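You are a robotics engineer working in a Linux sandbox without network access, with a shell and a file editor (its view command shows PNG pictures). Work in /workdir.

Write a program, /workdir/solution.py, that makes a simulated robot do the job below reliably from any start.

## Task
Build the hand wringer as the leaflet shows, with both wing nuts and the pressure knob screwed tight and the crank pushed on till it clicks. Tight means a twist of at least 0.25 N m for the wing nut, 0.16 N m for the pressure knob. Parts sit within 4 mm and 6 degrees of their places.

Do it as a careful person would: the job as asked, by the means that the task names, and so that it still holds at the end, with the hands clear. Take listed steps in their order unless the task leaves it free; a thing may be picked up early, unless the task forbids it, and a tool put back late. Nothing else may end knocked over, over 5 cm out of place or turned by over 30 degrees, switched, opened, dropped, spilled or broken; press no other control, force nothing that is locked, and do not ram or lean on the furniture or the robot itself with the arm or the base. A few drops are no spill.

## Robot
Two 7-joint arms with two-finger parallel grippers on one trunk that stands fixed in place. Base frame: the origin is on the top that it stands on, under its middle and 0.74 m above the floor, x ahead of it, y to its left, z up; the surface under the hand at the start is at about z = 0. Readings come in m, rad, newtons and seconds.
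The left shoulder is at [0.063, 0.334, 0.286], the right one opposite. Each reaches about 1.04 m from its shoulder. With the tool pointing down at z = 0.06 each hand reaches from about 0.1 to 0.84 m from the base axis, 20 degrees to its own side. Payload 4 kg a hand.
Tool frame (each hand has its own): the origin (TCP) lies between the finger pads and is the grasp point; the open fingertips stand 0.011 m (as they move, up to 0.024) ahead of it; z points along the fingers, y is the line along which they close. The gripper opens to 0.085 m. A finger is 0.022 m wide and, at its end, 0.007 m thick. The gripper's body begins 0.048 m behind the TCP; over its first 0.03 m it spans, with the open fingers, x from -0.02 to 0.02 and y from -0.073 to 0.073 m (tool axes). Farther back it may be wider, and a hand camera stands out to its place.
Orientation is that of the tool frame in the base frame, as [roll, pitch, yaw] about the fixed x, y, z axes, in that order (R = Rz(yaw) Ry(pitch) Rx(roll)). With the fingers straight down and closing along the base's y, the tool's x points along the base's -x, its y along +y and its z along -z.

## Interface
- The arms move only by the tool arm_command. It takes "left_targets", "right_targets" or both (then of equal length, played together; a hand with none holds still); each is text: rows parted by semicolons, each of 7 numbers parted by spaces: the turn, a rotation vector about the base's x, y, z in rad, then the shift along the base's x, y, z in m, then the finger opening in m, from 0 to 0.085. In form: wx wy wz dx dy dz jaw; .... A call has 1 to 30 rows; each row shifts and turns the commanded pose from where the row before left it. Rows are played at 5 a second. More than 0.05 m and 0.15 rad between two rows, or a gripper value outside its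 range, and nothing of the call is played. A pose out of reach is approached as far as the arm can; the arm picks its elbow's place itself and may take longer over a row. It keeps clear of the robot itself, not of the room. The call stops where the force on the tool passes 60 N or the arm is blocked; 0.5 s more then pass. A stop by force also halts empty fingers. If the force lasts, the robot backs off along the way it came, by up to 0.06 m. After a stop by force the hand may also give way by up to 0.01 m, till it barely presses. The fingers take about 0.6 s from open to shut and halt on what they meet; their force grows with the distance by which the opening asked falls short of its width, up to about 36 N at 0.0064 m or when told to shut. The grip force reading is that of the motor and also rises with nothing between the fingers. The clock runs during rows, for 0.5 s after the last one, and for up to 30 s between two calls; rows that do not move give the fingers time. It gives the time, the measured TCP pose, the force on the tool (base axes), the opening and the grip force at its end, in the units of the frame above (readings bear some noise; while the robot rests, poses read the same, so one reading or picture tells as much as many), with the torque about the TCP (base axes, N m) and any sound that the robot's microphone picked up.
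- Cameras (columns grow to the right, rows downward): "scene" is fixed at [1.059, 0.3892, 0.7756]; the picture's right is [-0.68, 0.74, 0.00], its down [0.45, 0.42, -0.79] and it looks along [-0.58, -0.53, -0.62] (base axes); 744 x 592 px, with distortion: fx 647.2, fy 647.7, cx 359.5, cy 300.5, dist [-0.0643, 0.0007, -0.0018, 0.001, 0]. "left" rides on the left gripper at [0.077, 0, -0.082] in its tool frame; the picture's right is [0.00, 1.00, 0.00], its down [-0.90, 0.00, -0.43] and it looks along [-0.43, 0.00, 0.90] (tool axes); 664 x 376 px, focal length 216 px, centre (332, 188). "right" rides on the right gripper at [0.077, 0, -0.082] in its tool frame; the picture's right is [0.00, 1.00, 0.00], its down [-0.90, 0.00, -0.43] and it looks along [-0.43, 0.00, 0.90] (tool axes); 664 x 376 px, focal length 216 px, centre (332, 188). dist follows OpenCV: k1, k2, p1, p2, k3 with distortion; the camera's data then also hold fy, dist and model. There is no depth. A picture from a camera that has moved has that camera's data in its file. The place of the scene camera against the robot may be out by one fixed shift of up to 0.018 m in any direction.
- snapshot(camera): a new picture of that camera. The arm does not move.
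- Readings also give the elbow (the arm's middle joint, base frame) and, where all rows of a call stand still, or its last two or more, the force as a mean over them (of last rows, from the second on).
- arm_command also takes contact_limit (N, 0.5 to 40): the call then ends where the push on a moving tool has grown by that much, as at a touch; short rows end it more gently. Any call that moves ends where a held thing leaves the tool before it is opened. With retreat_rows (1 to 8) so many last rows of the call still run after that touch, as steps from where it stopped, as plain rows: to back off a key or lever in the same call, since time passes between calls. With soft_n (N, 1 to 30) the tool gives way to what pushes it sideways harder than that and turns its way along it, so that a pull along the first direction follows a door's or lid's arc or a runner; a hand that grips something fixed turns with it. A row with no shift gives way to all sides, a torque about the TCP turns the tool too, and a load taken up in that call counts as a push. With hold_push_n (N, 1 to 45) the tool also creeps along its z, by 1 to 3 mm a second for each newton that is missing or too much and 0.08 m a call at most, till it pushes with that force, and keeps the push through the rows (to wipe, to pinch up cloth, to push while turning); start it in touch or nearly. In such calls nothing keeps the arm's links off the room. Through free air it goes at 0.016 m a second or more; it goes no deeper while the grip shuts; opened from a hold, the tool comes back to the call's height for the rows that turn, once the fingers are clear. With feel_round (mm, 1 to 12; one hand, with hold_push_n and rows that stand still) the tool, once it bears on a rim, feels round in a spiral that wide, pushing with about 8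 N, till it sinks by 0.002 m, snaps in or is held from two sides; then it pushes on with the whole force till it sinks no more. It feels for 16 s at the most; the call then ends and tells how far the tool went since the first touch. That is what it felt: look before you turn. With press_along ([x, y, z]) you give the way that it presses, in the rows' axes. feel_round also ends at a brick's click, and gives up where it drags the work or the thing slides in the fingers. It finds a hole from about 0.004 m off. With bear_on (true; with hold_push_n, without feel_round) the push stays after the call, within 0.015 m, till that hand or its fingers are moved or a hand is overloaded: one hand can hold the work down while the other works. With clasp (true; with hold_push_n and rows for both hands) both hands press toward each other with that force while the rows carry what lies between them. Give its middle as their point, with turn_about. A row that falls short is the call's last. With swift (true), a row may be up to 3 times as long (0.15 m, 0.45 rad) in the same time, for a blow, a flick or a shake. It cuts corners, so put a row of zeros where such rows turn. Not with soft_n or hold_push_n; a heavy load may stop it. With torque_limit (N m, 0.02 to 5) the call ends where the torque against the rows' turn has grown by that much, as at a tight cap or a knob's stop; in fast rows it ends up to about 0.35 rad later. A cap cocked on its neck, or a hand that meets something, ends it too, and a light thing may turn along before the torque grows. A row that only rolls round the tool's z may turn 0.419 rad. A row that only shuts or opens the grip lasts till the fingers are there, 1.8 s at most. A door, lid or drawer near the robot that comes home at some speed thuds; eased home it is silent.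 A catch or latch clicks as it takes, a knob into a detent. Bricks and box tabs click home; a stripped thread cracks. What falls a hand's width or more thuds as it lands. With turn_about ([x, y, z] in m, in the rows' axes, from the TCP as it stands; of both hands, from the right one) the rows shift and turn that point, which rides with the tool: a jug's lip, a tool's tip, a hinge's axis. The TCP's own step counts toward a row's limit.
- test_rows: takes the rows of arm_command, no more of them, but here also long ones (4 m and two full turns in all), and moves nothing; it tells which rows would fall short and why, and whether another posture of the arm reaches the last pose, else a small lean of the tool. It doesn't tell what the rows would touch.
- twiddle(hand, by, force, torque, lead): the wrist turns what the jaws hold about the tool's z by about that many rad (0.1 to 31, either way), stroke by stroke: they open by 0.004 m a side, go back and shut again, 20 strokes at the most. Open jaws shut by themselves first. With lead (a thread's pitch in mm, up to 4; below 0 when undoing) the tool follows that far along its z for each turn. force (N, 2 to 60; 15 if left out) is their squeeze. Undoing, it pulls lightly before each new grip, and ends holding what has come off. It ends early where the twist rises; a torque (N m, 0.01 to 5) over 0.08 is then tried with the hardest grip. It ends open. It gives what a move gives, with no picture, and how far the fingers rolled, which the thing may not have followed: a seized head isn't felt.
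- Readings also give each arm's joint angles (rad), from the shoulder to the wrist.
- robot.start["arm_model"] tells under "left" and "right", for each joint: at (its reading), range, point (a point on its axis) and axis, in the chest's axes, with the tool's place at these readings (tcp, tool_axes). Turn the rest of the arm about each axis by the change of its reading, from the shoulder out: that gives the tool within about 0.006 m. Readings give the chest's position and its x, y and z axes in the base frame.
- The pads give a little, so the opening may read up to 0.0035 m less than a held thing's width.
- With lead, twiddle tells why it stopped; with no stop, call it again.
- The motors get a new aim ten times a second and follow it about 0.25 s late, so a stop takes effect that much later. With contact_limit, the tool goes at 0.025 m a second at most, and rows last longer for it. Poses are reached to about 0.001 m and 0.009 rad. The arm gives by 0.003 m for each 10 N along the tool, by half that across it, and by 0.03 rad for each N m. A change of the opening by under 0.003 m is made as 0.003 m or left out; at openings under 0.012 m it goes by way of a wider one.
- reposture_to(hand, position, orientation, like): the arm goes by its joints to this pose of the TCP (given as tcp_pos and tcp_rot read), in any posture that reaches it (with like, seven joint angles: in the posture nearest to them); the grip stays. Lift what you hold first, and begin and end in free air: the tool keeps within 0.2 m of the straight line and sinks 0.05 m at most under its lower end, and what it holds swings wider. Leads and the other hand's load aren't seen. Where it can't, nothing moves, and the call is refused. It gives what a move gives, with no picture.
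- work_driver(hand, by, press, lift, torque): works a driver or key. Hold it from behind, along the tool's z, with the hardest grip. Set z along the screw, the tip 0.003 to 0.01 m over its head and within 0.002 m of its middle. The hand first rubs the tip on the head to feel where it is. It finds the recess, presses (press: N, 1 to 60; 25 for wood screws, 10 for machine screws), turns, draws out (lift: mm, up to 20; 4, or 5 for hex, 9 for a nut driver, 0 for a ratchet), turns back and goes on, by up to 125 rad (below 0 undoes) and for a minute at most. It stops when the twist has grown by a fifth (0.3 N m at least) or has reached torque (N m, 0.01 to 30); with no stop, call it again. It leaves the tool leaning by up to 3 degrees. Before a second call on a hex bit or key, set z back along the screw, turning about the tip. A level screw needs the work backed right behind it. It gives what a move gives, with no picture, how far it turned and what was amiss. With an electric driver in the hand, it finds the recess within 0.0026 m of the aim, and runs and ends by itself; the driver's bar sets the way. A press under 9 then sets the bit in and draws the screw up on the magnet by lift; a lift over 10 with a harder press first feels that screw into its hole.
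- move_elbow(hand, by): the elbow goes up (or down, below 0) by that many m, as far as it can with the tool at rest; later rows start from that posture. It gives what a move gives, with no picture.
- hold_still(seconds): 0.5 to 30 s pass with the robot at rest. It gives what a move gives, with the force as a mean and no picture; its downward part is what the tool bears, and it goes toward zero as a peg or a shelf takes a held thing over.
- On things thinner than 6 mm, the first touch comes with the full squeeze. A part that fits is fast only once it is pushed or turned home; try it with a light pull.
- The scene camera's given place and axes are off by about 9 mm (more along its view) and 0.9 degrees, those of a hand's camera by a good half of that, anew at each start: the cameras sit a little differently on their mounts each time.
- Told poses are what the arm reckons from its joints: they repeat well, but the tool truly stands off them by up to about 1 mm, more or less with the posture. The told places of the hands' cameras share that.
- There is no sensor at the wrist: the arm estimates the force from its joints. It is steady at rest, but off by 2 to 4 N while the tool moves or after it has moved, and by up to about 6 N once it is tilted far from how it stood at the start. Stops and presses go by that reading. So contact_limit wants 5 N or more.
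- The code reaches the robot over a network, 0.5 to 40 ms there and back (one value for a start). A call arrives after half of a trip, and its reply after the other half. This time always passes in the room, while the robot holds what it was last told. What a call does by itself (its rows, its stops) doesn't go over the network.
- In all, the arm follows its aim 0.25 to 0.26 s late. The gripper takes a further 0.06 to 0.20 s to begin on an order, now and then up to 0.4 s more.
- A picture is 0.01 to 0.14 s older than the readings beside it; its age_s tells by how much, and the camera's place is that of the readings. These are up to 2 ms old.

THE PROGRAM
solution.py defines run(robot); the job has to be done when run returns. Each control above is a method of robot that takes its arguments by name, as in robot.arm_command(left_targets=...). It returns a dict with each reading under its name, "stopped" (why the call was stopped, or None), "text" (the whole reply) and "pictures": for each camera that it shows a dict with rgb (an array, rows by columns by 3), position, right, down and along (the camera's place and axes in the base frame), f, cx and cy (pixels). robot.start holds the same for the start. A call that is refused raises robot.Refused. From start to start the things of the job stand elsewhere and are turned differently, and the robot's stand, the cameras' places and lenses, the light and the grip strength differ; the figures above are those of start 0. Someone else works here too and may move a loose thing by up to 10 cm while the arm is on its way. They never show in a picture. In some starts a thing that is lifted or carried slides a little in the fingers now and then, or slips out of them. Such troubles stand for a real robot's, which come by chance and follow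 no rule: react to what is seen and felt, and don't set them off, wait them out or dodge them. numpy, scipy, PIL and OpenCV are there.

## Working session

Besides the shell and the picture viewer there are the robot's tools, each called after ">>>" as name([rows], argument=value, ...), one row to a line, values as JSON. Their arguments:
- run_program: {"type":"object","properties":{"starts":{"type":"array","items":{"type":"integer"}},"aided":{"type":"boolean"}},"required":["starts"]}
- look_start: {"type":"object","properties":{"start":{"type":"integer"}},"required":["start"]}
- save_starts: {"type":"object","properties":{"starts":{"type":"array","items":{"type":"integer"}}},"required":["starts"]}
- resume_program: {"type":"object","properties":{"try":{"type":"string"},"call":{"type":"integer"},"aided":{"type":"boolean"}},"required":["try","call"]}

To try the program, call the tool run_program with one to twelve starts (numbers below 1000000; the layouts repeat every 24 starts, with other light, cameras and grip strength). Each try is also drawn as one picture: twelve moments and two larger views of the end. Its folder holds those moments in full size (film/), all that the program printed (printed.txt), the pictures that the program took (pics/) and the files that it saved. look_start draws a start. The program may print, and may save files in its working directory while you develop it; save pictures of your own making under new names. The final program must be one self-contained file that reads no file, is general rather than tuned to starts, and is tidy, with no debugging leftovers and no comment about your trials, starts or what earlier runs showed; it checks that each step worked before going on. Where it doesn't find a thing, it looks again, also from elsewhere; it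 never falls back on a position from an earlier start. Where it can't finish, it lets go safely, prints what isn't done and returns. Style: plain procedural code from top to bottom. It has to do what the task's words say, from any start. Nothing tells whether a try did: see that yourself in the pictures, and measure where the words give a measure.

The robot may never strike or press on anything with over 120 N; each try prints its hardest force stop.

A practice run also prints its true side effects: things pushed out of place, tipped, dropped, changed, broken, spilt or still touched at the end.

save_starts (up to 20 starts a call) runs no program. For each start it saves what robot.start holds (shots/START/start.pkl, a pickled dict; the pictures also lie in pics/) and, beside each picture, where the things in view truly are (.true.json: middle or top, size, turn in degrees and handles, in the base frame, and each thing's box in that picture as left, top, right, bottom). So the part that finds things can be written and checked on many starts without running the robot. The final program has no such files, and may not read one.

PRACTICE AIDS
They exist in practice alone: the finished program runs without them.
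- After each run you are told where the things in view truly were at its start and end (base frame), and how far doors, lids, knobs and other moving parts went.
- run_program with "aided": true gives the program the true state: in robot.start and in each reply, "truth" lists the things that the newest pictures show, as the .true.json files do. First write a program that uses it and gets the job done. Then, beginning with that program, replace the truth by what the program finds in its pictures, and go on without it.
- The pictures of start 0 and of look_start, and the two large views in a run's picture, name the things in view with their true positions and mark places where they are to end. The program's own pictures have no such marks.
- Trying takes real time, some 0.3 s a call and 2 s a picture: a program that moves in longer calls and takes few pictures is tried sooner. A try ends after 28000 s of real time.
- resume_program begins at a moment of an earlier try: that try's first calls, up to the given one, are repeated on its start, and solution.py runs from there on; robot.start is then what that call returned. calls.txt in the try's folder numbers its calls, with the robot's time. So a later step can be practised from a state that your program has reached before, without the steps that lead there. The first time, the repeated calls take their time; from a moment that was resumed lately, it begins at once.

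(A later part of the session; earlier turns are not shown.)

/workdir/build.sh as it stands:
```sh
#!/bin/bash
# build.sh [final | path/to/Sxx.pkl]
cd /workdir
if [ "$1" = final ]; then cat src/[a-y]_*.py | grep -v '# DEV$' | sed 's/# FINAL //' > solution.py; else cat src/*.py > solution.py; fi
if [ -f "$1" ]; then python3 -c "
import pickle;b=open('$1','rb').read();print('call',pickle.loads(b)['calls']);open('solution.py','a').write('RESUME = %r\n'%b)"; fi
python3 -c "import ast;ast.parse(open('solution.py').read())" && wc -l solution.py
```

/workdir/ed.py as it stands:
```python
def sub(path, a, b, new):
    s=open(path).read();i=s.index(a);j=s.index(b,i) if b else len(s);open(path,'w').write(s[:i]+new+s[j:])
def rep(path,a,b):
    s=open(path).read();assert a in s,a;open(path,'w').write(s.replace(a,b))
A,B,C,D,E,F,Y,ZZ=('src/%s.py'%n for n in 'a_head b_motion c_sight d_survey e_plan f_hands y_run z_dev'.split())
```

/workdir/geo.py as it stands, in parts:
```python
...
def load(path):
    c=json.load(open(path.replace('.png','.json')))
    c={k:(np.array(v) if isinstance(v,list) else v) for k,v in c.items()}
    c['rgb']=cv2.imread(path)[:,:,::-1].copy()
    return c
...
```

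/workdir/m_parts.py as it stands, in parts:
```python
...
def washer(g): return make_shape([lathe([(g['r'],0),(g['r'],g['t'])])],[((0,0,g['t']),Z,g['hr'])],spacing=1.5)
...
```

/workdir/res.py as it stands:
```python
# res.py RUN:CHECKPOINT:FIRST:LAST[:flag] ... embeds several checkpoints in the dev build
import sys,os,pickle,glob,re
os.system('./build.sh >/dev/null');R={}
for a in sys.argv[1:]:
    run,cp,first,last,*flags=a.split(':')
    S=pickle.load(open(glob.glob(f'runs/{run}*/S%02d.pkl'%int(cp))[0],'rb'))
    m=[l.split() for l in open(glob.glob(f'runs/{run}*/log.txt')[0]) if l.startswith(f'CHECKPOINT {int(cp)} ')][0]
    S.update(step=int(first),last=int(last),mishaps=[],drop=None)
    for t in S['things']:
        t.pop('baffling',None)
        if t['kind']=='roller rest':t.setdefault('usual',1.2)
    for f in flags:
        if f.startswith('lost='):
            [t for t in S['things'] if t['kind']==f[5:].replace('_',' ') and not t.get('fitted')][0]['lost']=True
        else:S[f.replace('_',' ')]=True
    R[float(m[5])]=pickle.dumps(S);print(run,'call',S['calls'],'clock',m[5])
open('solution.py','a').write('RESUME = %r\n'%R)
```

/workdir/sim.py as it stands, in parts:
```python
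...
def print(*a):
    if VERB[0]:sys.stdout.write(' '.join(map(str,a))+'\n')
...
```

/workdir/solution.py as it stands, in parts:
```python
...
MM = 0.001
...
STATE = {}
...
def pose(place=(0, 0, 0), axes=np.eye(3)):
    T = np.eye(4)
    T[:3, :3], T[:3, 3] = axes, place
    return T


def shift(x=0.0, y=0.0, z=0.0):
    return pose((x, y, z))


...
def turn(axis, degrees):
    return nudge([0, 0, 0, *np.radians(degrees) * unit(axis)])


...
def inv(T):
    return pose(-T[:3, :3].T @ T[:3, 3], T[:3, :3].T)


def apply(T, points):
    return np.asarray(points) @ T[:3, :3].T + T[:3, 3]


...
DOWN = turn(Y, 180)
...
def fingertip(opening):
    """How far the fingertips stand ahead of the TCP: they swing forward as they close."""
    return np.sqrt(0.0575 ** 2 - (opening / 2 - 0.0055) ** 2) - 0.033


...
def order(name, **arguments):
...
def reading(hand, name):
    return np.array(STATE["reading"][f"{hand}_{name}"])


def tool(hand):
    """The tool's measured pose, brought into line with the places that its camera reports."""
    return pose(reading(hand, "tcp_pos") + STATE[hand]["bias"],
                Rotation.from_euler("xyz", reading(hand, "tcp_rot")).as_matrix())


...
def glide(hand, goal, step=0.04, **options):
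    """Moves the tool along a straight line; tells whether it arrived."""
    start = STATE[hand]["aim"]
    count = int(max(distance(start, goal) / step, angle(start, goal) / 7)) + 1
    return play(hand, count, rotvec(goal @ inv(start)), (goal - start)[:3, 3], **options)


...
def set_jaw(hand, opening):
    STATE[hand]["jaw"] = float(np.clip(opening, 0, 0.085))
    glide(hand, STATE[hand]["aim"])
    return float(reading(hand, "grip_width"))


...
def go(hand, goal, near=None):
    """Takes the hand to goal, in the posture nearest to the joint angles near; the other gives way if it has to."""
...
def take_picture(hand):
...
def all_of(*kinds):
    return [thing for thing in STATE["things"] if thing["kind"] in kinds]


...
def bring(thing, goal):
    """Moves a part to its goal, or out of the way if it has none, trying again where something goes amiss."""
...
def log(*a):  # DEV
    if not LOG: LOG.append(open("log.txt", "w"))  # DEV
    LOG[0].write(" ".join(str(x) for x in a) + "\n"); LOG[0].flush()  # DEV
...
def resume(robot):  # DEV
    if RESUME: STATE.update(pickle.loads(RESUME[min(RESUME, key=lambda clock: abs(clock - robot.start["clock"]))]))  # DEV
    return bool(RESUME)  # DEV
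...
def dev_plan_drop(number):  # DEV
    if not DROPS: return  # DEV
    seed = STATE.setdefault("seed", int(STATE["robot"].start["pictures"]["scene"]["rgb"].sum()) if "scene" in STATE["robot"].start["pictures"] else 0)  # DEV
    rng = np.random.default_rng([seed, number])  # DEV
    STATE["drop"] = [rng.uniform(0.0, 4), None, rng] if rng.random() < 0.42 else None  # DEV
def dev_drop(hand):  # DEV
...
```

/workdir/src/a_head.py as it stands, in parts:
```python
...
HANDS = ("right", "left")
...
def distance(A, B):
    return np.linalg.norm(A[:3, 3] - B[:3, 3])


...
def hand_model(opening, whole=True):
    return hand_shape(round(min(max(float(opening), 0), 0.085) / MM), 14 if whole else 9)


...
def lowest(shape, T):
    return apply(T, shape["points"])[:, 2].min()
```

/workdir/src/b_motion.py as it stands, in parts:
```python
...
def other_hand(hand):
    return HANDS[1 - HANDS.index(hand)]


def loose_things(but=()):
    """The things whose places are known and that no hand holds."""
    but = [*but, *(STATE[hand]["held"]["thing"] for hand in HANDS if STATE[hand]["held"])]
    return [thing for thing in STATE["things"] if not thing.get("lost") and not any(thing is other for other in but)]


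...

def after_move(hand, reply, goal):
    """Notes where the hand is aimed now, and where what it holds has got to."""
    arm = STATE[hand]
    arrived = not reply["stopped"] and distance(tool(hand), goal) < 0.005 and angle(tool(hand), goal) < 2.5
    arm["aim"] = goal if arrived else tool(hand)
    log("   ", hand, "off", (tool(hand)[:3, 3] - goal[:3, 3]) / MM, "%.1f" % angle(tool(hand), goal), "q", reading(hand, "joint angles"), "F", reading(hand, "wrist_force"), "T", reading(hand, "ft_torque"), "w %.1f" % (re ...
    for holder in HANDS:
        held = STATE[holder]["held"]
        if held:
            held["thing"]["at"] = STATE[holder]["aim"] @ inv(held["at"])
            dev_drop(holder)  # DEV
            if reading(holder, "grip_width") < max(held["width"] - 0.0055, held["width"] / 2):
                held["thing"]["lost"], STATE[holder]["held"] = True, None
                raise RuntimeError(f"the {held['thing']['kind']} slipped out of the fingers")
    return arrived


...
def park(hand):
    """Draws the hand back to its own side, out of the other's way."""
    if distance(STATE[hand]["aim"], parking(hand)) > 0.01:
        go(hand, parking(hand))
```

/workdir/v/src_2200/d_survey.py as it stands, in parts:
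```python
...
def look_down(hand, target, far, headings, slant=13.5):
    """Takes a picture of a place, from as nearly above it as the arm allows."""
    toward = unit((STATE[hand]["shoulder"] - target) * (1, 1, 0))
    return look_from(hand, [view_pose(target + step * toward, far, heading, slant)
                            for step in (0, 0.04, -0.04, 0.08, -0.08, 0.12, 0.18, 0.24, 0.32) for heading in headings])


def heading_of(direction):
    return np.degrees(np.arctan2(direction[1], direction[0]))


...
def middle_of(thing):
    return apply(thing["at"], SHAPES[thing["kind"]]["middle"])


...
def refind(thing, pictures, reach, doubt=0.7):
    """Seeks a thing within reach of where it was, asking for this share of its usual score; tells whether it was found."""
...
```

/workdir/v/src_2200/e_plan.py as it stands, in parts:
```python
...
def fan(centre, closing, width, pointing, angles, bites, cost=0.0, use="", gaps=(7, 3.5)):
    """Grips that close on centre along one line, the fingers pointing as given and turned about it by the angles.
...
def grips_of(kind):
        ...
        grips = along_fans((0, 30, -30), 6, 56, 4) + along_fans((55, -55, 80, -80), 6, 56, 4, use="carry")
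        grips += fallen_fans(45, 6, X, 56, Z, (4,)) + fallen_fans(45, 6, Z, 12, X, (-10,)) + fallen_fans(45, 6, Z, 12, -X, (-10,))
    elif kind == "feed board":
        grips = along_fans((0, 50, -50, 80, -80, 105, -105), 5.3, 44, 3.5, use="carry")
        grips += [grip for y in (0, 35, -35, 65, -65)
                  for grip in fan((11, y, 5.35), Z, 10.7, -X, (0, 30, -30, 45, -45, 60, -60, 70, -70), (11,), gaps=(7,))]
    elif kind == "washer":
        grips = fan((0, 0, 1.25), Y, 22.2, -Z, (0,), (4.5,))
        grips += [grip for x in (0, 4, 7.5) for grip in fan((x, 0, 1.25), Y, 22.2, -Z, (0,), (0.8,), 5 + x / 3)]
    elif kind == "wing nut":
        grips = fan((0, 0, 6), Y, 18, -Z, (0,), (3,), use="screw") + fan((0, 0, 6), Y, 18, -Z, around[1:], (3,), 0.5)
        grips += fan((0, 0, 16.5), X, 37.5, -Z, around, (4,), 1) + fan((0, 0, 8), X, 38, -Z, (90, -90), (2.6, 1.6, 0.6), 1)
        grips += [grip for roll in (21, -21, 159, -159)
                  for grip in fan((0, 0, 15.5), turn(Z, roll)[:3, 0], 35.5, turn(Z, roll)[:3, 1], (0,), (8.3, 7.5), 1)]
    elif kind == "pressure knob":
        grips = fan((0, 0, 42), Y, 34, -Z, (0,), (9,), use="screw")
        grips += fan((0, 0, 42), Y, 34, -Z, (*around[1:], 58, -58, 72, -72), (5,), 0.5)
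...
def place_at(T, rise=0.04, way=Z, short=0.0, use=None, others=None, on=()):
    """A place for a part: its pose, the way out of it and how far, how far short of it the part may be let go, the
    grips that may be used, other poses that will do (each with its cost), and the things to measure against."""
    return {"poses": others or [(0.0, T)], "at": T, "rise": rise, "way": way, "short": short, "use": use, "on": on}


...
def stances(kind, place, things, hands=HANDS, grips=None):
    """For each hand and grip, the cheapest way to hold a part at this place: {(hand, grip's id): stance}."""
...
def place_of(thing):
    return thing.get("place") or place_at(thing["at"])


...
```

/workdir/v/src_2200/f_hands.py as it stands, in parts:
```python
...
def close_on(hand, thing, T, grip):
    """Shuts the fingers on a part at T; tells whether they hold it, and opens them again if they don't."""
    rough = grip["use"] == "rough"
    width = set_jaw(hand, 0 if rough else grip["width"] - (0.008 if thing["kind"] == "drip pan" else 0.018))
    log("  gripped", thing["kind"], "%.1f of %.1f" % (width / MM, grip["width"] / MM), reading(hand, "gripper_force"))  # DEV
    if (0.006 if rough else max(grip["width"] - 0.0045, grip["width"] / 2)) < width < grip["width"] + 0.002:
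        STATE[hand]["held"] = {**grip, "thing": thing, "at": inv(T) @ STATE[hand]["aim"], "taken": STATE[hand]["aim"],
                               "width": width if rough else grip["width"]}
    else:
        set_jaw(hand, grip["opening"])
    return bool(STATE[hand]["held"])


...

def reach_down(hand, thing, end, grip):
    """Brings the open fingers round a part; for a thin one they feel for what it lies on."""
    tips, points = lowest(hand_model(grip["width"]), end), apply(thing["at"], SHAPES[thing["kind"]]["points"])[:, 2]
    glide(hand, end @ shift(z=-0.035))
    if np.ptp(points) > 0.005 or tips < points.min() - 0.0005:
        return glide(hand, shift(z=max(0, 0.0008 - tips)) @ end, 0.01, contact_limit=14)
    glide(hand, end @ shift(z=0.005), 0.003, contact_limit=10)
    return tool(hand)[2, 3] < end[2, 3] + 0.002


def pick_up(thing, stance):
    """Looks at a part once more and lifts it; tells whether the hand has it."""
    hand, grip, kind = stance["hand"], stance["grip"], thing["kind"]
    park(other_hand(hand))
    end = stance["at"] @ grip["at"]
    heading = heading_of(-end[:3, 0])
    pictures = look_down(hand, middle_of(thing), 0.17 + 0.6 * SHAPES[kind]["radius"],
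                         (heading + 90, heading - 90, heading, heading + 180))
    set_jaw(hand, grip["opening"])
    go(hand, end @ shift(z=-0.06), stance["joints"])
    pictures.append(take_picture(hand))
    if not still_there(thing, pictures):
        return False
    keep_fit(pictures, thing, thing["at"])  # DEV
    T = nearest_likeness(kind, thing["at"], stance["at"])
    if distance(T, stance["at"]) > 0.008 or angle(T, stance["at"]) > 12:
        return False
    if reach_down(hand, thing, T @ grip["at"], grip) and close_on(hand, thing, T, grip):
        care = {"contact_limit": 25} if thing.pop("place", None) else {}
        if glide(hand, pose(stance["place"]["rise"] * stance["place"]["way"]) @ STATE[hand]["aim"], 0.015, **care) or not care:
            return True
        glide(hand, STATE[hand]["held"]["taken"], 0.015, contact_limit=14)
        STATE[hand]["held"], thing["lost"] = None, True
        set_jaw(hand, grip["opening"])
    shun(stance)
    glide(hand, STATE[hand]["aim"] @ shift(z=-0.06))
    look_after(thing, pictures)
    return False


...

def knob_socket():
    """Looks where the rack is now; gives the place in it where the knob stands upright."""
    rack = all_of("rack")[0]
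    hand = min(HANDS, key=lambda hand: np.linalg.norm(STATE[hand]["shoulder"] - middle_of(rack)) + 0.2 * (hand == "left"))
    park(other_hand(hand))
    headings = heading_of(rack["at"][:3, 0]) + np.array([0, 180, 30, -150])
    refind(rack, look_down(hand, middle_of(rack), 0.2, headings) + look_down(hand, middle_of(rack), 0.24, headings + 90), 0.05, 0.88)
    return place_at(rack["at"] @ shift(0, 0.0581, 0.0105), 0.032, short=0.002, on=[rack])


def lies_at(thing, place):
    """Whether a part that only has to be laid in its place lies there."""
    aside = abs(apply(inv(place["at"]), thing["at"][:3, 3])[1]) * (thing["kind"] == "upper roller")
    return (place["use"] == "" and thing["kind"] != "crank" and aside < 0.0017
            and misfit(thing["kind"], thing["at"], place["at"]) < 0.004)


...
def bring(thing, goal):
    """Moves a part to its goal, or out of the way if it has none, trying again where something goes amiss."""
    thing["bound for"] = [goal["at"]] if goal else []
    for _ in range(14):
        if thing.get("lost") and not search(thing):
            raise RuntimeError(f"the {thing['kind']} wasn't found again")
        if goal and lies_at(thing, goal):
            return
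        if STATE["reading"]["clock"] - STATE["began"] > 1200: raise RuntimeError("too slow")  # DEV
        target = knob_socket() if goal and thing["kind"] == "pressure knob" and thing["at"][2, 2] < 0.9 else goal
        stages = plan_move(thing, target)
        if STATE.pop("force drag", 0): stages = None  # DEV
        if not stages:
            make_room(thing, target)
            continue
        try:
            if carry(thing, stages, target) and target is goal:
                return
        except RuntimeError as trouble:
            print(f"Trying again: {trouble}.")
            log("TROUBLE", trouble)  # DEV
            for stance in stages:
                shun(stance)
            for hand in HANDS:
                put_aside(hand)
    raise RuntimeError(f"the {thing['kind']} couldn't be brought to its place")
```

```bash
cd /workdir && d=$(ls -d runs/* | tail -1); echo $d; grep "^NOTE" $d/log.txt | cut -c6-200
```

```text
runs/034_start124
(array([-1.053,  0.82 , 80.804]), array([0.421, 0.161, 0.001]), 0, -67.0, [0.022, 0.022, 0.002])
gap 2 press 2.5 jaw 4 tilt 0 slow 0 yaw -67.0 | z -1.6 -0.8 F 0.2 4.0 4.7 w 20.4 4.8 g 44 in tool [ 0.4 -1.6 36.4] 0 
gap 2 press 2.5 jaw 19 tilt 0 slow 0 yaw -67.0 | z -1.3 -1.1 F 0.0 2.0 2.2 w 20.4 20.4 g 16 in tool [ 1.1  0.5 21.9] 0 HELD
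gap 7 press 2.5 jaw 4 tilt 0 slow 0 yaw -67.0 | z -1.4 0.1 F 1.2 1.7 4.9 w 20.4 3.2 g 44 in tool [-1.4 -7.5 38.4] 0 
gap 7 press 2.5 jaw 19 tilt 0 slow 0 yaw -69.0 | z -1.4 2.2 F 0.8 3.8 2.2 w 18.8 18.8 g 0 in tool [-2.6  5.9 41.2] 0 
gap 2 press 5 jaw 4 tilt 0 slow 0 yaw -67.0 | z -1.5 -1.5 F -0.3 6.8 8.3 w 20.4 4.0 g 44 in tool [-1.3 25.8 34. ] 0 
gap 2 press 5 jaw 19 tilt 0 slow 0 yaw -66.0 | z -1.5 1.1 F -0.8 5.6 1.0 w 18.8 18.8 g 0 in tool [-0.6  5.2 42.7] 0 
gap 7 press 5 jaw 4 tilt 0 slow 0 yaw -67.0 | z -1.2 -0.0 F 1.9 4.4 7.5 w 20.4 4.4 g 44 in tool [-4.  23.2 31.4] 0 
gap 7 press 5 jaw 19 tilt 0 slow 0 yaw -71.0 | z -1.6 -0.1 F -0.1 5.8 7.3 w 20.4 18.8 g 17 in tool [-1.2  4.6 35.6] 0 
gap 2 press 8 jaw 4 tilt 0 slow 0 yaw -68.0 | z -1.4 1.3 F 0.1 8.2 1.2 w 3.2 3.2 g 0 in tool [-0.  10.  29.2] 0 
gap 2 press 8 jaw 19 tilt 0 slow 0 yaw -67.0 | z -1.6 1.3 F -0.3 9.8 13.6 w 16.4 18.8 g 4 in tool [-1.1  3.4 37.1] 0 
gap 7 press 8 jaw 4 tilt 0 slow 0 yaw -67.0 | z -1.5 -0.1 F -0.7 10.5 10.8 w 20.4 3.6 g 43 in tool [ 0.4 20.  33.8] 0 
gap 7 press 8 jaw 19 tilt 0 slow 0 yaw -67.0 | z -0.4 -0.1 F -0.8 7.3 12.5 w 20.0 18.8 g 1 in tool [ 0.3  6.5 34.3] 0 
gap 2 press 11 jaw 4 tilt 0 slow 0 yaw -67.0 | z 1.3 0.9 F 2.3 13.6 15.7 w 0.0 4.0 g 34 in tool [-1.2  8.4 29.9] 0 
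gap 2 press 11 jaw 19 tilt 0 slow 0 yaw -67.0 | z 1.3 1.0 F -0.1 15.9 15.6 w 20.4 19.6 g 0 in tool [ 0.6  3.1 30.6] 0 
gap 7 press 11 jaw 4 tilt 0 slow 0 yaw -67.0 | z -1.5 1.3 F 0.2 13.3 13.3 w 4.4 4.0 g 0 in tool [-1.4 17.6 31.3] 0 
gap 7 press 11 jaw 19 tilt 0 slow 0 yaw -67.0 | z 1.0 2.4 F -1.0 10.9 13.1 w 20.4 19.2 g 2 in tool [ 2.4  2.5 30.9] 0 
gap 5 press 2.5 jaw 4 tilt 0 slow 1 yaw -72.0 | z 2.7 3.8 F 0.8 6.8 7.7 w 3.2 3.2 g 0 in tool [ 2.9 -8.3 37.2] 0 
gap 5 press 2.5 jaw 19 tilt 0 slow 1 yaw -90.0 | z 2.7 3.9 F 0.4 7.9 7.3 w 20.4 20.0 g 2 in tool [ 0.9 -2.1 37. ] 0 
gap 5 press 5 jaw 4 tilt 0 slow 1 yaw -86.0 | z 3.8 5.6 F -1.7 10.4 12.0 w 0.0 4.0 g 34 in tool [-1.2 -3.4 34.4] 0 
gap 5 press 5 jaw 19 tilt 0 slow 1 yaw -85.0 | z 3.2 4.7 F 0.6 9.6 11.4 w 20.4 20.0 g 1 in tool [-1.8 -7.5 34.3] 0 
gap 5 press 8 jaw 4 tilt 0 slow 1 yaw -76.0 | z 2.5 4.5 F -0.4 11.8 3.4 w 3.2 3.2 g 0 in tool [  1.3 -11.8  42.8] 0 
gap 5 press 8 jaw 19 tilt 0 slow 1 yaw -75.0 | z 1.9 3.9 F 0.3 12.4 13.0 w 20.0 20.0 g 2 in tool [ 0.5  2.1 33.1] 0 
gap 3.5 press 2.5 jaw 4 tilt 10 slow 0 yaw -71.0 | z 2.5 3.3 F 0.7 8.2 6.4 w 4.0 4.0 g 0 in tool [-14.1  -9.5  37. ] 0 
gap 3.5 press 2.5 jaw 19 tilt 10 slow 0 yaw -66.0 | z 2.7 3.1 F 0.1 7.6 7.3 w 19.6 19.6 g 0 in tool [-14.5  -5.6  37.1] 0 
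gap 3.5 press 6 jaw 4 tilt 10 slow 0 yaw -61.0 | z 1.5 2.8 F -0.6 11.2 13.1 w 0.0 4.0 g 34 in tool [-14.7  -9.2  35.4] 0 
gap 3.5 press 6 jaw 19 tilt 10 slow 0 yaw -61.0 | z 3.2 4.2 F 0.7 12.8 14.2 w 19.2 18.8 g 1 in tool [-14.6  -2.7  33.4] 0 
gap 3.5 press 2.5 jaw 4 tilt 25 slow 0 yaw -59.0 | z 3.7 5.1 F 0.8 10.2 12.0 w 0.0 4.0 g 34 in tool [-17.2  -5.   35.4] 0 
gap 3.5 press 2.5 jaw 19 tilt 25 slow 0 yaw -56.0 | z 3.7 4.5 F -0.4 11.2 11.0 w 19.2 19.2 g 0 in tool [-16.1  -1.8  35.9] 0 
gap 3.5 press 6 jaw 4 tilt 25 slow 0 yaw -55.0 | z 2.8 3.9 F 0.3 12.7 0.9 w 4.0 4.0 g 0 in tool [-20.3  -8.5  39. ] 0 
gap 3.5 press 6 jaw 19 tilt 25 slow 0 yaw -55.0 | z 1.6 2.4 F -0.7 12.4 12.1 w 20.0 19.6 g 1 in tool [-15.1  -0.4  32.9] 0 
gap 3.5 press 2.5 jaw 4 tilt 45 slow 0 yaw -49.0 | z 15.0 15.3 F 0.4 -0.3 -0.9 w 3.2 3.2 g 0 in tool [-18.5   0.4  34.5] 0 
gap 3.5 press 2.5 jaw 19 tilt 45 slow 0 yaw -49.0 | z 15.4 15.3 F -1.0 -1.0 -1.0 w 19.2 19.2 g 0 in tool [-18.5   0.5  34.5] 0 
gap 3.5 press 6 jaw 4 tilt 45 slow 0 yaw -49.0 | z 15.4 15.3 F -1.1 -1.0 -1.1 w 4.4 4.4 g 0 in tool [-18.4   0.4  34.4] 0 
gap 3.5 press 6 jaw 19 tilt 45 slow 0 yaw -49.0 | z 15.3 15.3 F -1.0 -1.1 -1.0 w 19.2 19.2 g 0 in tool [-18.4   0.4  34.4] 0 
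```

```bash
cd /workdir && cat > x2.py <<'E'
def true_washer(h):
    take_picture(h)
    ws=[t for t in STATE["truth"] if t["name"].endswith("washer")]
    w=min(ws,key=lambda t:np.linalg.norm(t["centre"]-tool(h)[:3,3]))
    return apply(inv(tool(h)),w["centre"])/MM, np.array(w["centre"]), w.get("tilt"), w.get("yaw"), w.get("size")
def run(robot):
    STATE.clear(); STATE.update(robot=robot, reading=robot.start); resume(robot); STATE["began"]=1e9
    thing=all_of("washer")[0]
    bring(thing,None); h="right"; thing["lost"]=True
    a=true_washer(h); log("NOTE",a)
    go(h,pose(a[1]+0.06*Z)@DOWN)
    for trial,(gap,press,jaw,off) in enumerate(TRIALS):
        c=a[1]; hy=(a[3]+off)%45-22.5
        end=pose(c*(1,1,0))@turn(Z,hy)@shift(0,0,fingertip(0.0222+2*gap*MM))@DOWN
        STATE[h]["jaw"]=0.0222+2*gap*MM; glide(h,shift(z=0.015)@end)
        f0=reading(h,"wrist_force")[2]
        glide(h,shift(z=-press*MM)@end,0.006); f1=reading(h,"wrist_force")[2]; z1=(tool(h)-end)[2,3]/MM
        w=set_jaw(h,jaw*MM)/MM; f2=reading(h,"wrist_force")[2]; g=reading(h,"gripper_force"); z2=(tool(h)-end)[2,3]/MM
        glide(h,shift(z=0.02)@end,0.008); w2=reading(h,"grip_width")/MM
        order("hold_still",seconds=3)
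        yaw=a[3];a=true_washer(h)
        log("NOTE gap",gap,"press",press,"jaw",jaw,"off",off,"| z %.1f %.1f F %.1f %.1f %.1f w %.1f %.1f g %.0f %.0f"%(z1,z2,f0,f1,f2,w,w2,g,reading(h,"gripper_force")),"in tool",a[0].round(1),a[2],"HELD" if a[1][2]>0.01 else "")
        if a[1][2]>0.01:
            glide(h,shift(z=-0.001)@end,0.01); set_jaw(h,0.034); glide(h,shift(z=0.02)@end)
TRIALS=[(g,p,j,0) for p in (2,3.5,5) for g in (2.5,5) for j in (19.7,19,18,16)]+[(2.5,3.5,j,o) for o in (8,15,22) for j in (20.7,19.7,19,18)]
E
python3 res.py 031_start124:0:0:0 && cat x2.py >> solution.py
```

```text
031_start124 call 46 clock 107.5
```

>>> resume_program(try="031_start124", call=46, aided=true)

```text
start 124: the program ran to its end; ended at 522 s after 298 calls; force stops 0; side effects: none; picture: runs/035_start124/film.png
truly, at the start (base frame, m): drip pan middle [0.198, 0.255, 0.011], turned 102.0 degrees; lower bearing middle [0.455, -0.371, 0.013], turned -114.0 degrees; upper bearing middle [0.378, -0.375, 0.013], turned 76.0 degrees; lower bearing middle [0.461, -0.125, 0.013], turned -30.0 degrees; upper bearing middle [0.552, -0.292, 0.013], turned 50.0 degrees; lower roller middle [0.415, -0.442, 0.026], turned 90.0 degrees; upper roller middle [0.433, -0.522, 0.026], turned 90.0 degrees; leaf spring middle [0.482, 0.275, 0.01], turned -10.0 degrees; top bar middle [0.423, -0.645, 0.01], turned -11.0 degrees; wringer washer middle [0.538, -0.172, 0.017], turned 90.0 degrees; wringer washer middle [0.538, -0.118, 0.017], turned 90.0 degrees; feed board middle [0.359, 0.056, 0.006], turned 170.0 degrees; wing nut middle [0.518, -0.362, 0.011], turned -94.0 degrees; wing nut middle [0.456, -0.266, 0.011], turned -102.0 degrees; pressure knob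 middle [0.372, -0.027, 0.017], turned 170.0 degrees; wringer crank middle [0.518, 0.148, 0.012], turned -14.0 degrees
truly, at the end (base frame, m): drip pan middle [0.198, 0.255, 0.011], turned 102.0 degrees; lower bearing middle [0.455, -0.371, 0.013], turned -114.0 degrees; upper bearing middle [0.378, -0.375, 0.013], turned 76.0 degrees; lower bearing middle [0.461, -0.125, 0.013], turned -30.0 degrees; upper bearing middle [0.552, -0.292, 0.013], turned 50.0 degrees; lower roller middle [0.415, -0.442, 0.026], turned 90.0 degrees; upper roller middle [0.433, -0.522, 0.026], turned 90.0 degrees; leaf spring middle [0.482, 0.275, 0.01], turned -10.0 degrees; top bar middle [0.423, -0.645, 0.01], turned -11.0 degrees; wringer washer middle [0.538, -0.172, 0.017], turned 90.0 degrees; wringer washer middle [0.414, 0.227, 0.001], turned -21.0 degrees; feed board middle [0.359, 0.056, 0.006], turned 170.0 degrees; wing nut middle [0.518, -0.362, 0.011], turned -94.0 degrees; wing nut middle [0.456, -0.266, 0.011], turned -102.0 degrees; pressure knob middle [0.372, -0.027, 0.017], turned 170.0 degrees; wringer crank middle [0.518, 0.148, 0.012], turned -14.0 degrees
```

```bash
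cd /workdir && d=$(ls -d runs/* | tail -1); echo $d; grep "^NOTE" $d/log.txt | cut -c6-200
```

```text
runs/035_start124
(array([-1.147,  1.816, 79.976]), array([0.421, 0.162, 0.001]), 0, -67.0, [0.022, 0.022, 0.002])
gap 2.5 press 2 jaw 19.7 off 0 | z -1.6 -1.3 F 1.4 1.4 3.2 w 20.4 20.4 g 4 4 in tool [ 0.4  0.8 21.4] 0 HELD
gap 2.5 press 2 jaw 19 off 0 | z -1.6 -1.3 F -0.1 1.4 2.6 w 20.4 20.4 g 17 17 in tool [-0.3  0.7 21.5] 0 HELD
gap 2.5 press 2 jaw 18 off 0 | z -1.9 0.9 F -0.1 1.5 7.2 w 16.8 18.8 g 5 0 in tool [-0.1  1.2 38.6] 0 
gap 2.5 press 2 jaw 16 off 0 | z -1.7 1.4 F 0.0 1.8 0.5 w 15.6 15.6 g 0 0 in tool [-2.2  5.  42.3] 0 
gap 5 press 2 jaw 19.7 off 0 | z -1.7 -1.0 F -0.6 0.3 2.5 w 20.4 20.4 g 2 2 in tool [ 1.1  0.5 21. ] 0 HELD
gap 5 press 2 jaw 19 off 0 | z -1.7 -0.9 F 2.0 3.9 5.4 w 20.4 20.4 g 16 21 in tool [ 0.6  0.3 20.9] 0 HELD
gap 5 press 2 jaw 18 off 0 | z -1.9 -1.0 F 1.1 4.4 5.9 w 20.4 16.0 g 17 0 in tool [ 1.2  0.5 41.3] 0 
gap 5 press 2 jaw 16 off 0 | z -1.9 -1.0 F 0.4 0.3 1.5 w 20.4 20.4 g 17 18 in tool [ 0.4  0.7 21. ] 0 HELD
gap 2.5 press 3.5 jaw 19.7 off 0 | z -1.7 -1.4 F -0.6 3.4 3.4 w 20.4 20.4 g 6 5 in tool [ 0.6  0.3 21.2] 0 HELD
gap 2.5 press 3.5 jaw 19 off 0 | z -1.8 -1.3 F -1.1 3.7 4.9 w 20.0 20.0 g 2 3 in tool [-0.3  0.7 21.8] 1 HELD
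gap 2.5 press 3.5 jaw 18 off 0 | z -1.9 -1.6 F 1.3 4.0 3.9 w 20.4 20.4 g 17 17 in tool [ 0.8  0.5 20.9] 0 HELD
gap 2.5 press 3.5 jaw 16 off 0 | z -1.8 1.2 F -1.0 1.0 -0.5 w 15.6 15.6 g 0 0 in tool [-1.4  4.6 42.7] 0 
gap 5 press 3.5 jaw 19.7 off 0 | z -1.9 -1.0 F -1.2 4.2 5.2 w 20.4 20.4 g 2 2 in tool [ 0.3  0.7 21.2] 0 HELD
gap 5 press 3.5 jaw 19 off 0 | z -1.5 -1.0 F 0.1 3.9 4.1 w 20.4 20.4 g 11 11 in tool [ 0.9  0.8 21.5] 0 HELD
gap 5 press 3.5 jaw 18 off 0 | z -2.7 1.5 F -0.8 3.6 1.1 w 18.8 18.8 g 0 0 in tool [ 0.9  3.9 42.4] 0 
gap 5 press 3.5 jaw 16 off 0 | z -1.5 -0.7 F -1.1 4.8 5.5 w 20.4 20.4 g 22 22 in tool [ 0.8  0.7 21.6] 0 HELD
gap 2.5 press 5 jaw 19.7 off 0 | z -1.7 -1.1 F 0.7 5.1 7.0 w 20.4 20.4 g 10 10 in tool [-0.2  0.6 21.3] 0 HELD
gap 2.5 press 5 jaw 19 off 0 | z -1.6 1.0 F -0.3 6.1 11.2 w 17.2 18.8 g 6 0 in tool [-0.7  1.9 36.5] 0 
gap 2.5 press 5 jaw 18 off 0 | z -1.8 -1.2 F 0.1 3.6 4.9 w 20.4 20.4 g 17 17 in tool [ 0.8  0.1 21.7] 0 HELD
gap 2.5 press 5 jaw 16 off 0 | z -1.6 1.1 F 1.3 6.8 9.5 w 14.4 14.0 g 1 0 in tool [-0.1  2.5 24.2] 0 
gap 5 press 5 jaw 19.7 off 0 | z -1.6 -0.6 F 0.1 5.9 6.5 w 20.4 20.4 g 7 7 in tool [ 0.7  0.5 21.8] 0 HELD
gap 5 press 5 jaw 19 off 0 | z -1.5 -0.6 F 0.4 5.6 8.1 w 20.0 18.4 g 5 0 in tool [ 2.8  1.  41.4] 0 
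gap 5 press 5 jaw 18 off 0 | z -1.8 -1.0 F -0.2 6.1 6.3 w 20.4 20.4 g 17 17 in tool [ 0.1 -0.2 21.4] 0 HELD
gap 5 press 5 jaw 16 off 0 | z -1.8 -1.0 F -0.5 7.2 7.4 w 20.4 20.4 g 18 18 in tool [ 1.7 -0.3 20.6] 0 HELD
gap 2.5 press 3.5 jaw 20.7 off 8 | z -2.3 -1.9 F -0.1 4.1 4.5 w 21.2 21.2 g 1 1 in tool [ 0.6 -0.1 20.3] 0 HELD
gap 2.5 press 3.5 jaw 19.7 off 8 | z -2.6 -2.2 F 1.3 3.3 3.3 w 20.4 20.4 g 3 3 in tool [ 0.3 -0.3 20.3] 0 HELD
gap 2.5 press 3.5 jaw 19 off 8 | z -2.4 -2.0 F 0.4 4.3 4.7 w 21.2 21.2 g 17 16 in tool [ 0.5  0.3 20.2] 0 HELD
gap 2.5 press 3.5 jaw 18 off 8 | z -2.1 0.5 F 1.6 3.7 -0.9 w 18.8 18.8 g 0 0 in tool [-0.6  4.7 43.2] 0 
gap 2.5 press 3.5 jaw 20.7 off 15 | z -1.8 -1.6 F 0.5 3.0 1.5 w 21.6 21.6 g 3 3 in tool [ 0.4  0.5 21.4] 0 HELD
gap 2.5 press 3.5 jaw 19.7 off 15 | z -2.1 0.7 F 0.4 2.2 0.0 w 19.6 19.6 g 0 0 in tool [-0.2  4.5 42.8] 0 
gap 2.5 press 3.5 jaw 19 off 15 | z -2.0 0.9 F 0.2 3.9 1.1 w 19.2 19.2 g 0 0 in tool [-1.5  2.1 42.4] 0 
gap 2.5 press 3.5 jaw 18 off 15 | z -1.9 -1.5 F 0.1 3.8 4.0 w 21.6 21.6 g 17 18 in tool [-0.5  0.7 21.6] 0 HELD
gap 2.5 press 3.5 jaw 20.7 off 22 | z -1.9 -1.5 F 0.2 3.1 4.5 w 22.0 21.2 g 2 0 in tool [-1.   4.4 27. ] 0 
gap 2.5 press 3.5 jaw 19.7 off 22 | z -1.5 1.2 F -2.2 2.3 -0.7 w 20.0 20.0 g 0 0 in tool [-1.   3.9 43. ] 0 
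gap 2.5 press 3.5 jaw 19 off 22 | z -1.7 -0.8 F 0.7 4.8 11.8 w 20.0 19.2 g 11 0 in tool [ 0.6  3.  27.9] 0 
gap 2.5 press 3.5 jaw 18 off 22 | z -1.7 1.2 F -0.9 3.2 1.9 w 18.4 18.4 g 0 0 in tool [-1.5  6.6 43.6] 0 
```

```bash
cd /workdir && python3 - <<'E'
import glob,pickle,numpy as np
v=[];held=[]
for f in sorted(glob.glob('runs/031_*/P*.pkl'))[::3]:
    d=pickle.load(open(f,'rb'))
    for h in('left','right'):
        a=d['state']['arms'][h];r=d['reading']
        (held if a['held'] else v).append((r[h+'_gripper_force'],r[h+'_grip_width'],a['jaw']))
v=np.array(v);v=v[v[:,2]>0.01];print(len(v),np.percentile(v[:,0],[0,10,50,90,99,100]),np.percentile((v[:,1]-v[:,2])*1e3,[0,10,50,90,100]))
print(np.percentile(np.array(held)[:,0],[0,1,10,50,100]))
x=[]
for f in sorted(glob.glob('runs/035_*/P*.pkl')):
    d=pickle.load(open(f,'rb'));r=d['reading'];x.append((round(r['right_grip_width']*1e3,1),r['right_gripper_force']))
print(x)
E
```

```text
873 [0.  0.  0.1 0.1 0.2 0.3] [-0.6 -0.1  0.2  0.5  1. ]
[28.2   28.414 31.14  34.9   44.   ]
[(85.2, 0.0), (36.0, 0.0), (36.4, 0.0), (20.4, 3.7), (20.4, 16.9), (18.8, 0.1), (15.6, 0.0), (20.4, 1.9), (20.4, 21.2), (18.8, 0.1), (20.4, 17.7), (20.4, 5.3), (20.0, 2.7), (20.4, 17.1), (15.6, 0.1), (20.4, 2.1), (20.4, 10.8), (18.8, 0.1), (20.4, 22.5), (20.4, 10.0), (18.8, 0.1), (20.4, 16.7), (17.2, 0.1), (20.4, 6.8), (18.4, 0.0), (20.4, 16.8), (20.4, 18.2), (21.2, 1.2), (20.4, 3.1), (21.2, 16.2), (18.8, 0.0), (21.6, 3.4), (19.6, 0.0), (19.2, 0.0), (21.6, 17.5), (21.2, 0.1), (20.0, 0.0), (20.0, 0.1), (18.4, 0.0)]
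```

```bash
cd /workdir && python3 - <<'E'
from ed import *
rep(E,'''grips += [grip for x in (0, 4, 7.5) for grip in fan((x, 0, 1.25), Y, 22.2, -Z, (0,), (0.8,), 5 + x / 3)]''',
'''grips += [grip for x in (0, 4, 7.5) for grip in fan((x, 0, 1.25), Y, 22.2, -Z, (0,), (-0.8,), 5 + x / 3, "light")]''')
rep(B,'''            if reading(holder, "grip_width") < max(held["width"] - 0.0055, held["width"] / 2):''','''            if not grips_something(holder, max(held["width"] - 0.0055, held["width"] / 2)):''')
rep(B,'''def after_move(hand, reply, goal):''','''def grips_something(hand, least_width):
    return reading(hand, "grip_width") > least_width and reading(hand, "gripper_force") > 0.6


def after_move(hand, reply, goal):''')
sub(F,'''    rough = grip["use"] == "rough"
    width = set_jaw''','''        STATE[hand]["held"] = {**grip''','''    rough = grip["use"] == "rough"
    # A firm squeeze would dent the pan, and would shoot a washer out from between the very tips.
    squeeze = 0.0025 if grip["use"] == "light" else 0.008 if thing["kind"] == "drip pan" else 0.018
    width = set_jaw(hand, 0 if rough else grip["width"] - squeeze)
    log("  gripped", thing["kind"], "%.1f of %.1f" % (width / MM, grip["width"] / MM), reading(hand, "gripper_force"))  # DEV
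    if grips_something(hand, 0.006 if rough else max(grip["width"] - 0.0045, grip["width"] / 2)) and width < grip["width"] + 0.002:
''')
sub(F,'def reach_down','def pick_up','''def reach_down(hand, end, grip):
    """Brings the open fingers round a part; for a light grip they feel for what it lies on."""
    glide(hand, end @ shift(z=-0.035))
    if grip["use"] != "light":
        return glide(hand, shift(z=max(0, 0.0008 - lowest(hand_model(grip["width"]), end))) @ end, 0.01, contact_limit=14)
    glide(hand, end @ shift(z=0.007), 0.003, contact_limit=10)
    return tool(hand)[2, 3] < end[2, 3]


''')
rep(F,'reach_down(hand, thing, T @ grip["at"], grip)','reach_down(hand, T @ grip["at"], grip)')
sub(F,'def knob_socket','def lies_at','''def needs_rack(thing):
    """Whether a part has to be put on the rack before it can be gripped as its seat demands."""
    if thing["kind"] != "washer":
        return thing["kind"] == "pressure knob" and thing["at"][2, 2] < 0.9
    on_ridge = any(distance(thing["at"], T) < 0.008 for T in ridges())
    return not on_ridge and not stances("washer", {**place_of(thing), "use": ""}, loose_things([thing]))


def ridges():
    return [all_of("rack")[0]["at"] @ shift(0, y, 0.0157) for y in (-0.008, -0.0623)]


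def rack_place(thing):
    """Looks where the rack is now; gives the socket in which the knob stands upright, or a free ridge for a washer."""
    rack = all_of("rack")[0]
    hand = min(HANDS, key=lambda hand: np.linalg.norm(STATE[hand]["shoulder"] - middle_of(rack)) + 0.2 * (hand == "left"))
    park(other_hand(hand))
    headings = heading_of(rack["at"][:3, 0]) + np.array([0, 180, 30, -150])
    refind(rack, look_down(hand, middle_of(rack), 0.2, headings) + look_down(hand, middle_of(rack), 0.24, headings + 90), 0.05, 0.88)
    if thing["kind"] == "washer":
        other = next(washer for washer in all_of("washer") if washer is not thing)
        return place_at(max(ridges(), key=lambda T: min(distance(T, other["at"]), 0.04)), 0.03, on=[rack])
    return place_at(rack["at"] @ shift(0, 0.0581, 0.0105), 0.032, short=0.002, on=[rack])


''')
rep(F,'''        target = knob_socket() if goal and thing["kind"] == "pressure knob" and thing["at"][2, 2] < 0.9 else goal''','''        target = rack_place(thing) if goal and needs_rack(thing) else goal''')
E
cat src/d_tumble.py; ./build.sh
```

```text
# ---------------------------------------------------------------- finding a part that lies anyhow

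def expected_view(picture, things):
    """The depth and the colour that each pixel would have if there were only the hands, these things and the top."""
    size = picture["rgb"].shape[:2]
    rays = np.dstack([*np.indices(size)[::-1], np.ones(size)]) @ np.linalg.inv(picture["lens"]).T
    depths, colours = np.full(size, 9, np.float32), np.full(size, "wood", "U8")
    for shape, T in picture["hands"] + models(things):
        C = inv(T) @ camera(picture)
        for faces, corners, colour in zip(shape["planes"], shape["corners"], shape["colours"]):
            covered, points = np.zeros(size, np.uint8), apply(inv(C), corners)
            if points[:, 2].max() > 0.01:
                fill(covered, pixels(picture, points), 1)
            where = np.nonzero(covered)
            rate = rays[where] @ (faces[:, :3] @ C[:3, :3]).T
            depth = np.where(rate < 0, (faces[:, :3] @ C[:3, 3] + faces[:, 3]) / -rate.clip(None, -1e-9), 0).max(1)
            nearer = depth < depths[where]
            where = where[0][nearer], where[1][nearer]
            depths[where], colours[where] = depth[nearer], colour
    return depths, colours


def evidence(kind, picture, things):
    """For each pixel, the depth of what is known there, and how much its tone speaks for each piece of a part."""
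    depths, colours = expected_view(picture, things)
    odds = colour_odds(picture["tones"])
    theirs = sum(odds[colour] * (cv2.dilate(np.float32(colours == colour), np.ones((3, 3)))
                                 + 0.1 * (colour not in SHAPES[kind]["colours"])) for colour in odds)
    ours = np.array([odds[colour] for colour in SHAPES[kind]["colours"]])
    gains = (ours - theirs) / (ours + theirs + 1) * (colours != "paper")
    return depths, np.pad((gains + gains.max(0))[:, 1:-1, 1:-1] / 2, ((0, 0), (1, 1), (1, 1)))


def gains_at(picture, depths, gains, points, pieces):
    """The evidence at points, given in the camera's frame, for these pieces; it is nil where they would be hidden."""
    spots = np.rint(pixels(picture, points)).astype(int)
    index = np.ravel_multi_index((spots[..., 1], spots[..., 0]), depths.shape, "clip")
    return gains.take(index + pieces * depths.size) * (points[..., 2] < depths.take(index) + 0.002)


@functools.cache
def skin(kind):
    """Points spread evenly over a part's surface, about its middle; their outward directions and their pieces; many
    directions, and which of the points show from each of them."""
    shape, chance = SHAPES[kind], np.random.default_rng(0)
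    hulls = [ConvexHull(corners) for corners in shape["corners"]]
    triangles = np.vstack([hull.points[hull.simplices] for hull in hulls])
    areas = np.linalg.norm(np.cross(*(triangles[:, k] - triangles[:, 0] for k in (1, 2))), axis=1)
    picks = chance.choice(len(areas), 3000, p=areas / areas.sum())
    points = np.einsum("nk,nkj->nj", chance.dirichlet((1, 1, 1), len(picks)), triangles[picks])
    normals = np.vstack([hull.equations[:, :3] for hull in hulls])[picks]
    pieces = np.repeat(np.arange(len(hulls)), [len(hull.simplices) for hull in hulls])[picks]
    gaps, kept = np.array([depth_in(shape, point[None], 0.1) for point in points + 0.0002 * normals]) * 1e6, []
    for _ in range(240):
        kept.append(gaps.argmax())
        gaps = np.minimum(gaps, np.linalg.norm(points - points[kept[-1]], axis=1))
    sides = unit(chance.normal(size=(600, 3)))
    shows = np.array([~hidden(shape, points[kept], shape["middle"] + 0.4 * side) for side in sides])
    return points[kept] - shape["middle"], normals[kept], pieces[kept], sides, shows


def covered(kind, views, turns, middles, count=240):
    """The evidence that a part would cover at each of these poses, and how much of it would show."""
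    points, normals, pieces, sides, shows = skin(kind)
    gained, shown = 0, 0
    for picture, C, depths, gains in views:
        axes, places = (C[:3, :3] @ turns.as_matrix()).transpose(0, 2, 1), apply(C, middles)
        local = points[:count] @ axes + places[:, None]
        area = (-np.einsum("ijk,ijk->ij", local, normals[:count] @ axes)).clip(0) / local[..., 2].clip(0.1) ** 3
        area *= shows[(np.einsum("ijk,ik->ij", axes, places) @ sides.T).argmin(1), :count]
        gain = gains_at(picture, depths, gains, local, pieces[:count])
        gained, shown = gained + np.mean(area * gain, 1), shown + np.mean(area * (gain != 0), 1)
    return gained, shown


def likely_poses(kind, views, middle, reach):
    """A few different poses within reach of middle at which a part covers the most evidence, the best first."""
    shape, points, chance = SHAPES[kind], skin(kind)[0], np.random.default_rng(0)
    levers = np.linalg.norm(np.cross(points[:, None], np.eye(3)), axis=2).max(0)
    spots = chance.uniform((-reach, -reach, 0), (reach, reach, 0.22), (int(4e6 * reach), 3)) + middle * (1, 1, 0)
    outside = beyond_top(spots)
    spots = spots[outside < max(0.15, outside.min() + 0.1)]
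    merits = np.max([sum(gains_at(picture, depths, gains, apply(C, spots), piece) for picture, C, depths, gains in views)
                     for piece in np.unique(shape["colours"], return_index=True)[1]], 0)
    turns = Rotation.from_quat(chance.normal(size=(12000, 4)))
    middles = chance.choice(spots[merits >= merits.max() - 0.5 * abs(merits.max())], len(turns))
    middles -= turns.apply(chance.choice(points, len(turns)))
    for count, step in zip(np.geomspace(800, 60, 30).astype(int), np.geomspace(0.008, 0.0007, 30)):
        scores = covered(kind, views, turns, middles, min(24000 // count, 240))[0].reshape(8, -1)
        best = scores.argmax(0) * scores.shape[1] + np.arange(scores.shape[1])
        best = np.tile(best[scores.max(0).argsort()[::-1][:count]], 8)
        noise = chance.normal(0, step, (len(best), 6)) * (np.arange(len(best)) >= count)[:, None]
        turns, middles = turns[best] * Rotation.from_rotvec(noise[:, 3:] / levers), middles[best] + 0.6 * noise[:, :3]
    poses = []
    for place, axes in zip(middles[:count], turns.as_matrix()):
        T = pose(place, axes) @ pose(-shape["middle"])
        if len(poses) < 8 and all(np.abs(apply(T - other @ likeness, shape["box"])).max() > 0.006
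                                  for other in poses for likeness in likenesses(kind)):
            poses.append(T)
    return poses + [T @ about(shape["middle"] + points.mean(0), turn(axis, 180)) for T in poses[:2] for axis in (X, Y, Z)]


def way_out(thing):
    """The place of a part that lies among other things, with a straight way on which it comes free of them."""
    shape, things, axes = SHAPES[thing["kind"]], loose_things([thing]), all_of("frame")[0]["at"][:3, :3]
    for way in unit(np.array([Z, Z + X, Z - X, Z + Y, Z - Y, Z + 4 * X, Z - 4 * X]) @ axes.T):
        for rise in np.arange(0.01, 0.2, 0.01):
            T = pose(rise * way) @ thing["at"]
            if not is_clear(shape, T, -0.002, things):
                break
            if rise > 0.035 and is_clear(shape, T, 0.008, things):
                return place_at(thing["at"], rise, way)
    return place_at(thing["at"])


def locate(thing, pictures, reach):
    """Seeks a part within reach of where it was, lying flat or on or against other things; tells whether it was found."""
    kind, shape, things, before = thing["kind"], SHAPES[thing["kind"]], loose_things([thing]), dict(thing)
    flat = refind(thing, pictures, reach)
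    if not pictures or flat and thing["score"] > 0.95 * min(thing["usual"], 1.8):
        return flat
    views = [(picture, inv(camera(picture)), *evidence(kind, picture, things)) for picture in pictures]
    spread = np.array([0.003] * 3 + [min(0.003 / shape["radius"], 0.15)] * 3)
    fits = [fit_pose(kind, thing["at"], pictures, things, spread / 20, (2, 1.5))] if flat else []
    fits += [fit_pose(kind, T, pictures, things, spread, (4, 3, 2, 2, 1.5))
             for T in [thing["at"], *thing.get("bound for", []), *likely_poses(kind, views, middle_of(before), reach)]]
    poses, merits = (np.array(values) for values in zip(*fits))
    gained, shown = covered(kind, views, Rotation.from_matrix(poses[:, :3, :3]), poses[:, :3] @ np.r_[shape["middle"], 1])
    cover = gained / (shown[gained.argmax()] + 1e-9) * (kind != "feed board")
    merits += np.where(merits > 0.48, cover.clip(0.12), cover)
    merits += 0.06 * (poses[:, 2, 2] * before["at"][2, 2] - 1) * (shape["radius"] > 0.06 and "roller" not in kind)
    merits -= [0.15 * (lowest(shape, T) < -0.003 or not is_clear(shape, T, -0.003, things)
                       or lowest(shape, T) > 0.005 and is_clear(shape, T, 0.005, things)) for T in poses]
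    merits[0] += 0.12 * (flat and lowest(shape, poses[0]) < 0.012)
    for i in merits.argsort()[::-1][:5]: log("    tumbled", i, apply(poses[i], shape["middle"]), poses[i][2, :3], "%.0f" % heading_of(poses[i][:3, 0]), "share %.2f cover %.2f merit %.2f" % (fits[i][1], cover[i], merits[i]))  # DEV
    log("located", kind, "flat", flat, "best", merits.argmax(), "%.2f" % merits.max(), "first %.2f" % merits[0])  # DEV
    if merits.max() < (0.35 if kind == "feed board" else 0.6) or flat and merits.argmax() == 0:
        return flat
    thing.update(at=poses[merits.argmax()], lost=False)
    thing["place"] = way_out(thing)
    return True
2500 solution.py
```

```bash
cd /workdir && python3 - <<'E'
from ed import *
rep(F,'''    # A firm squeeze would dent the pan, and would shoot a washer out from between the very tips.
''','''    # A firm squeeze shoots a washer out from between the very tips.
''')
rep(ZZ,'if rng.random() < 0.42 else None','if rng.random() < (0.75 if number in (9, 10) else 0.42) else None')
E
./build.sh && echo "DROPS = True" >> solution.py; cat drops.py
```

```text
2500 solution.py
import glob,sys,re
for d in sorted(glob.glob('runs/%s*'%sys.argv[1])):
    L=open(d+'/log.txt').read().split('\n');cps=[i for i,l in enumerate(L) if l.startswith('CHECKPOINT')]+[len(L)]
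    for a,b in zip(cps,cps[1:]):
        seg=L[a:b]
        if not any(l.startswith(('DROP','FATAL','TROUBLE')) for l in seg):continue
        fatal=[l for l in seg if l.startswith('FATAL')]
        if len(sys.argv)>2 and not fatal and sum(l.startswith('PLAN') for l in seg)<4:continue
        ev=''
        for l in seg:
            if l.startswith('PLAN'):ev+='P'
            elif l.startswith('DROP'):ev+='D'+l[l.index('in frame')+8:].replace(' ','').replace('0.',' .')+' '
            elif l.startswith('TROUBLE'):ev+='!' if 'slipped' in l else '?'
            elif l.startswith('located'):ev+='L(%s)'%l.split()[-3]
        pics=[l.split()[1] for l in seg if l.startswith('picture')]
        print(d[-2:],L[a].split()[1],ev[:150],'F' if fatal else 'ok','pics',pics[0] if pics else '',pics[-1] if pics else '')
```

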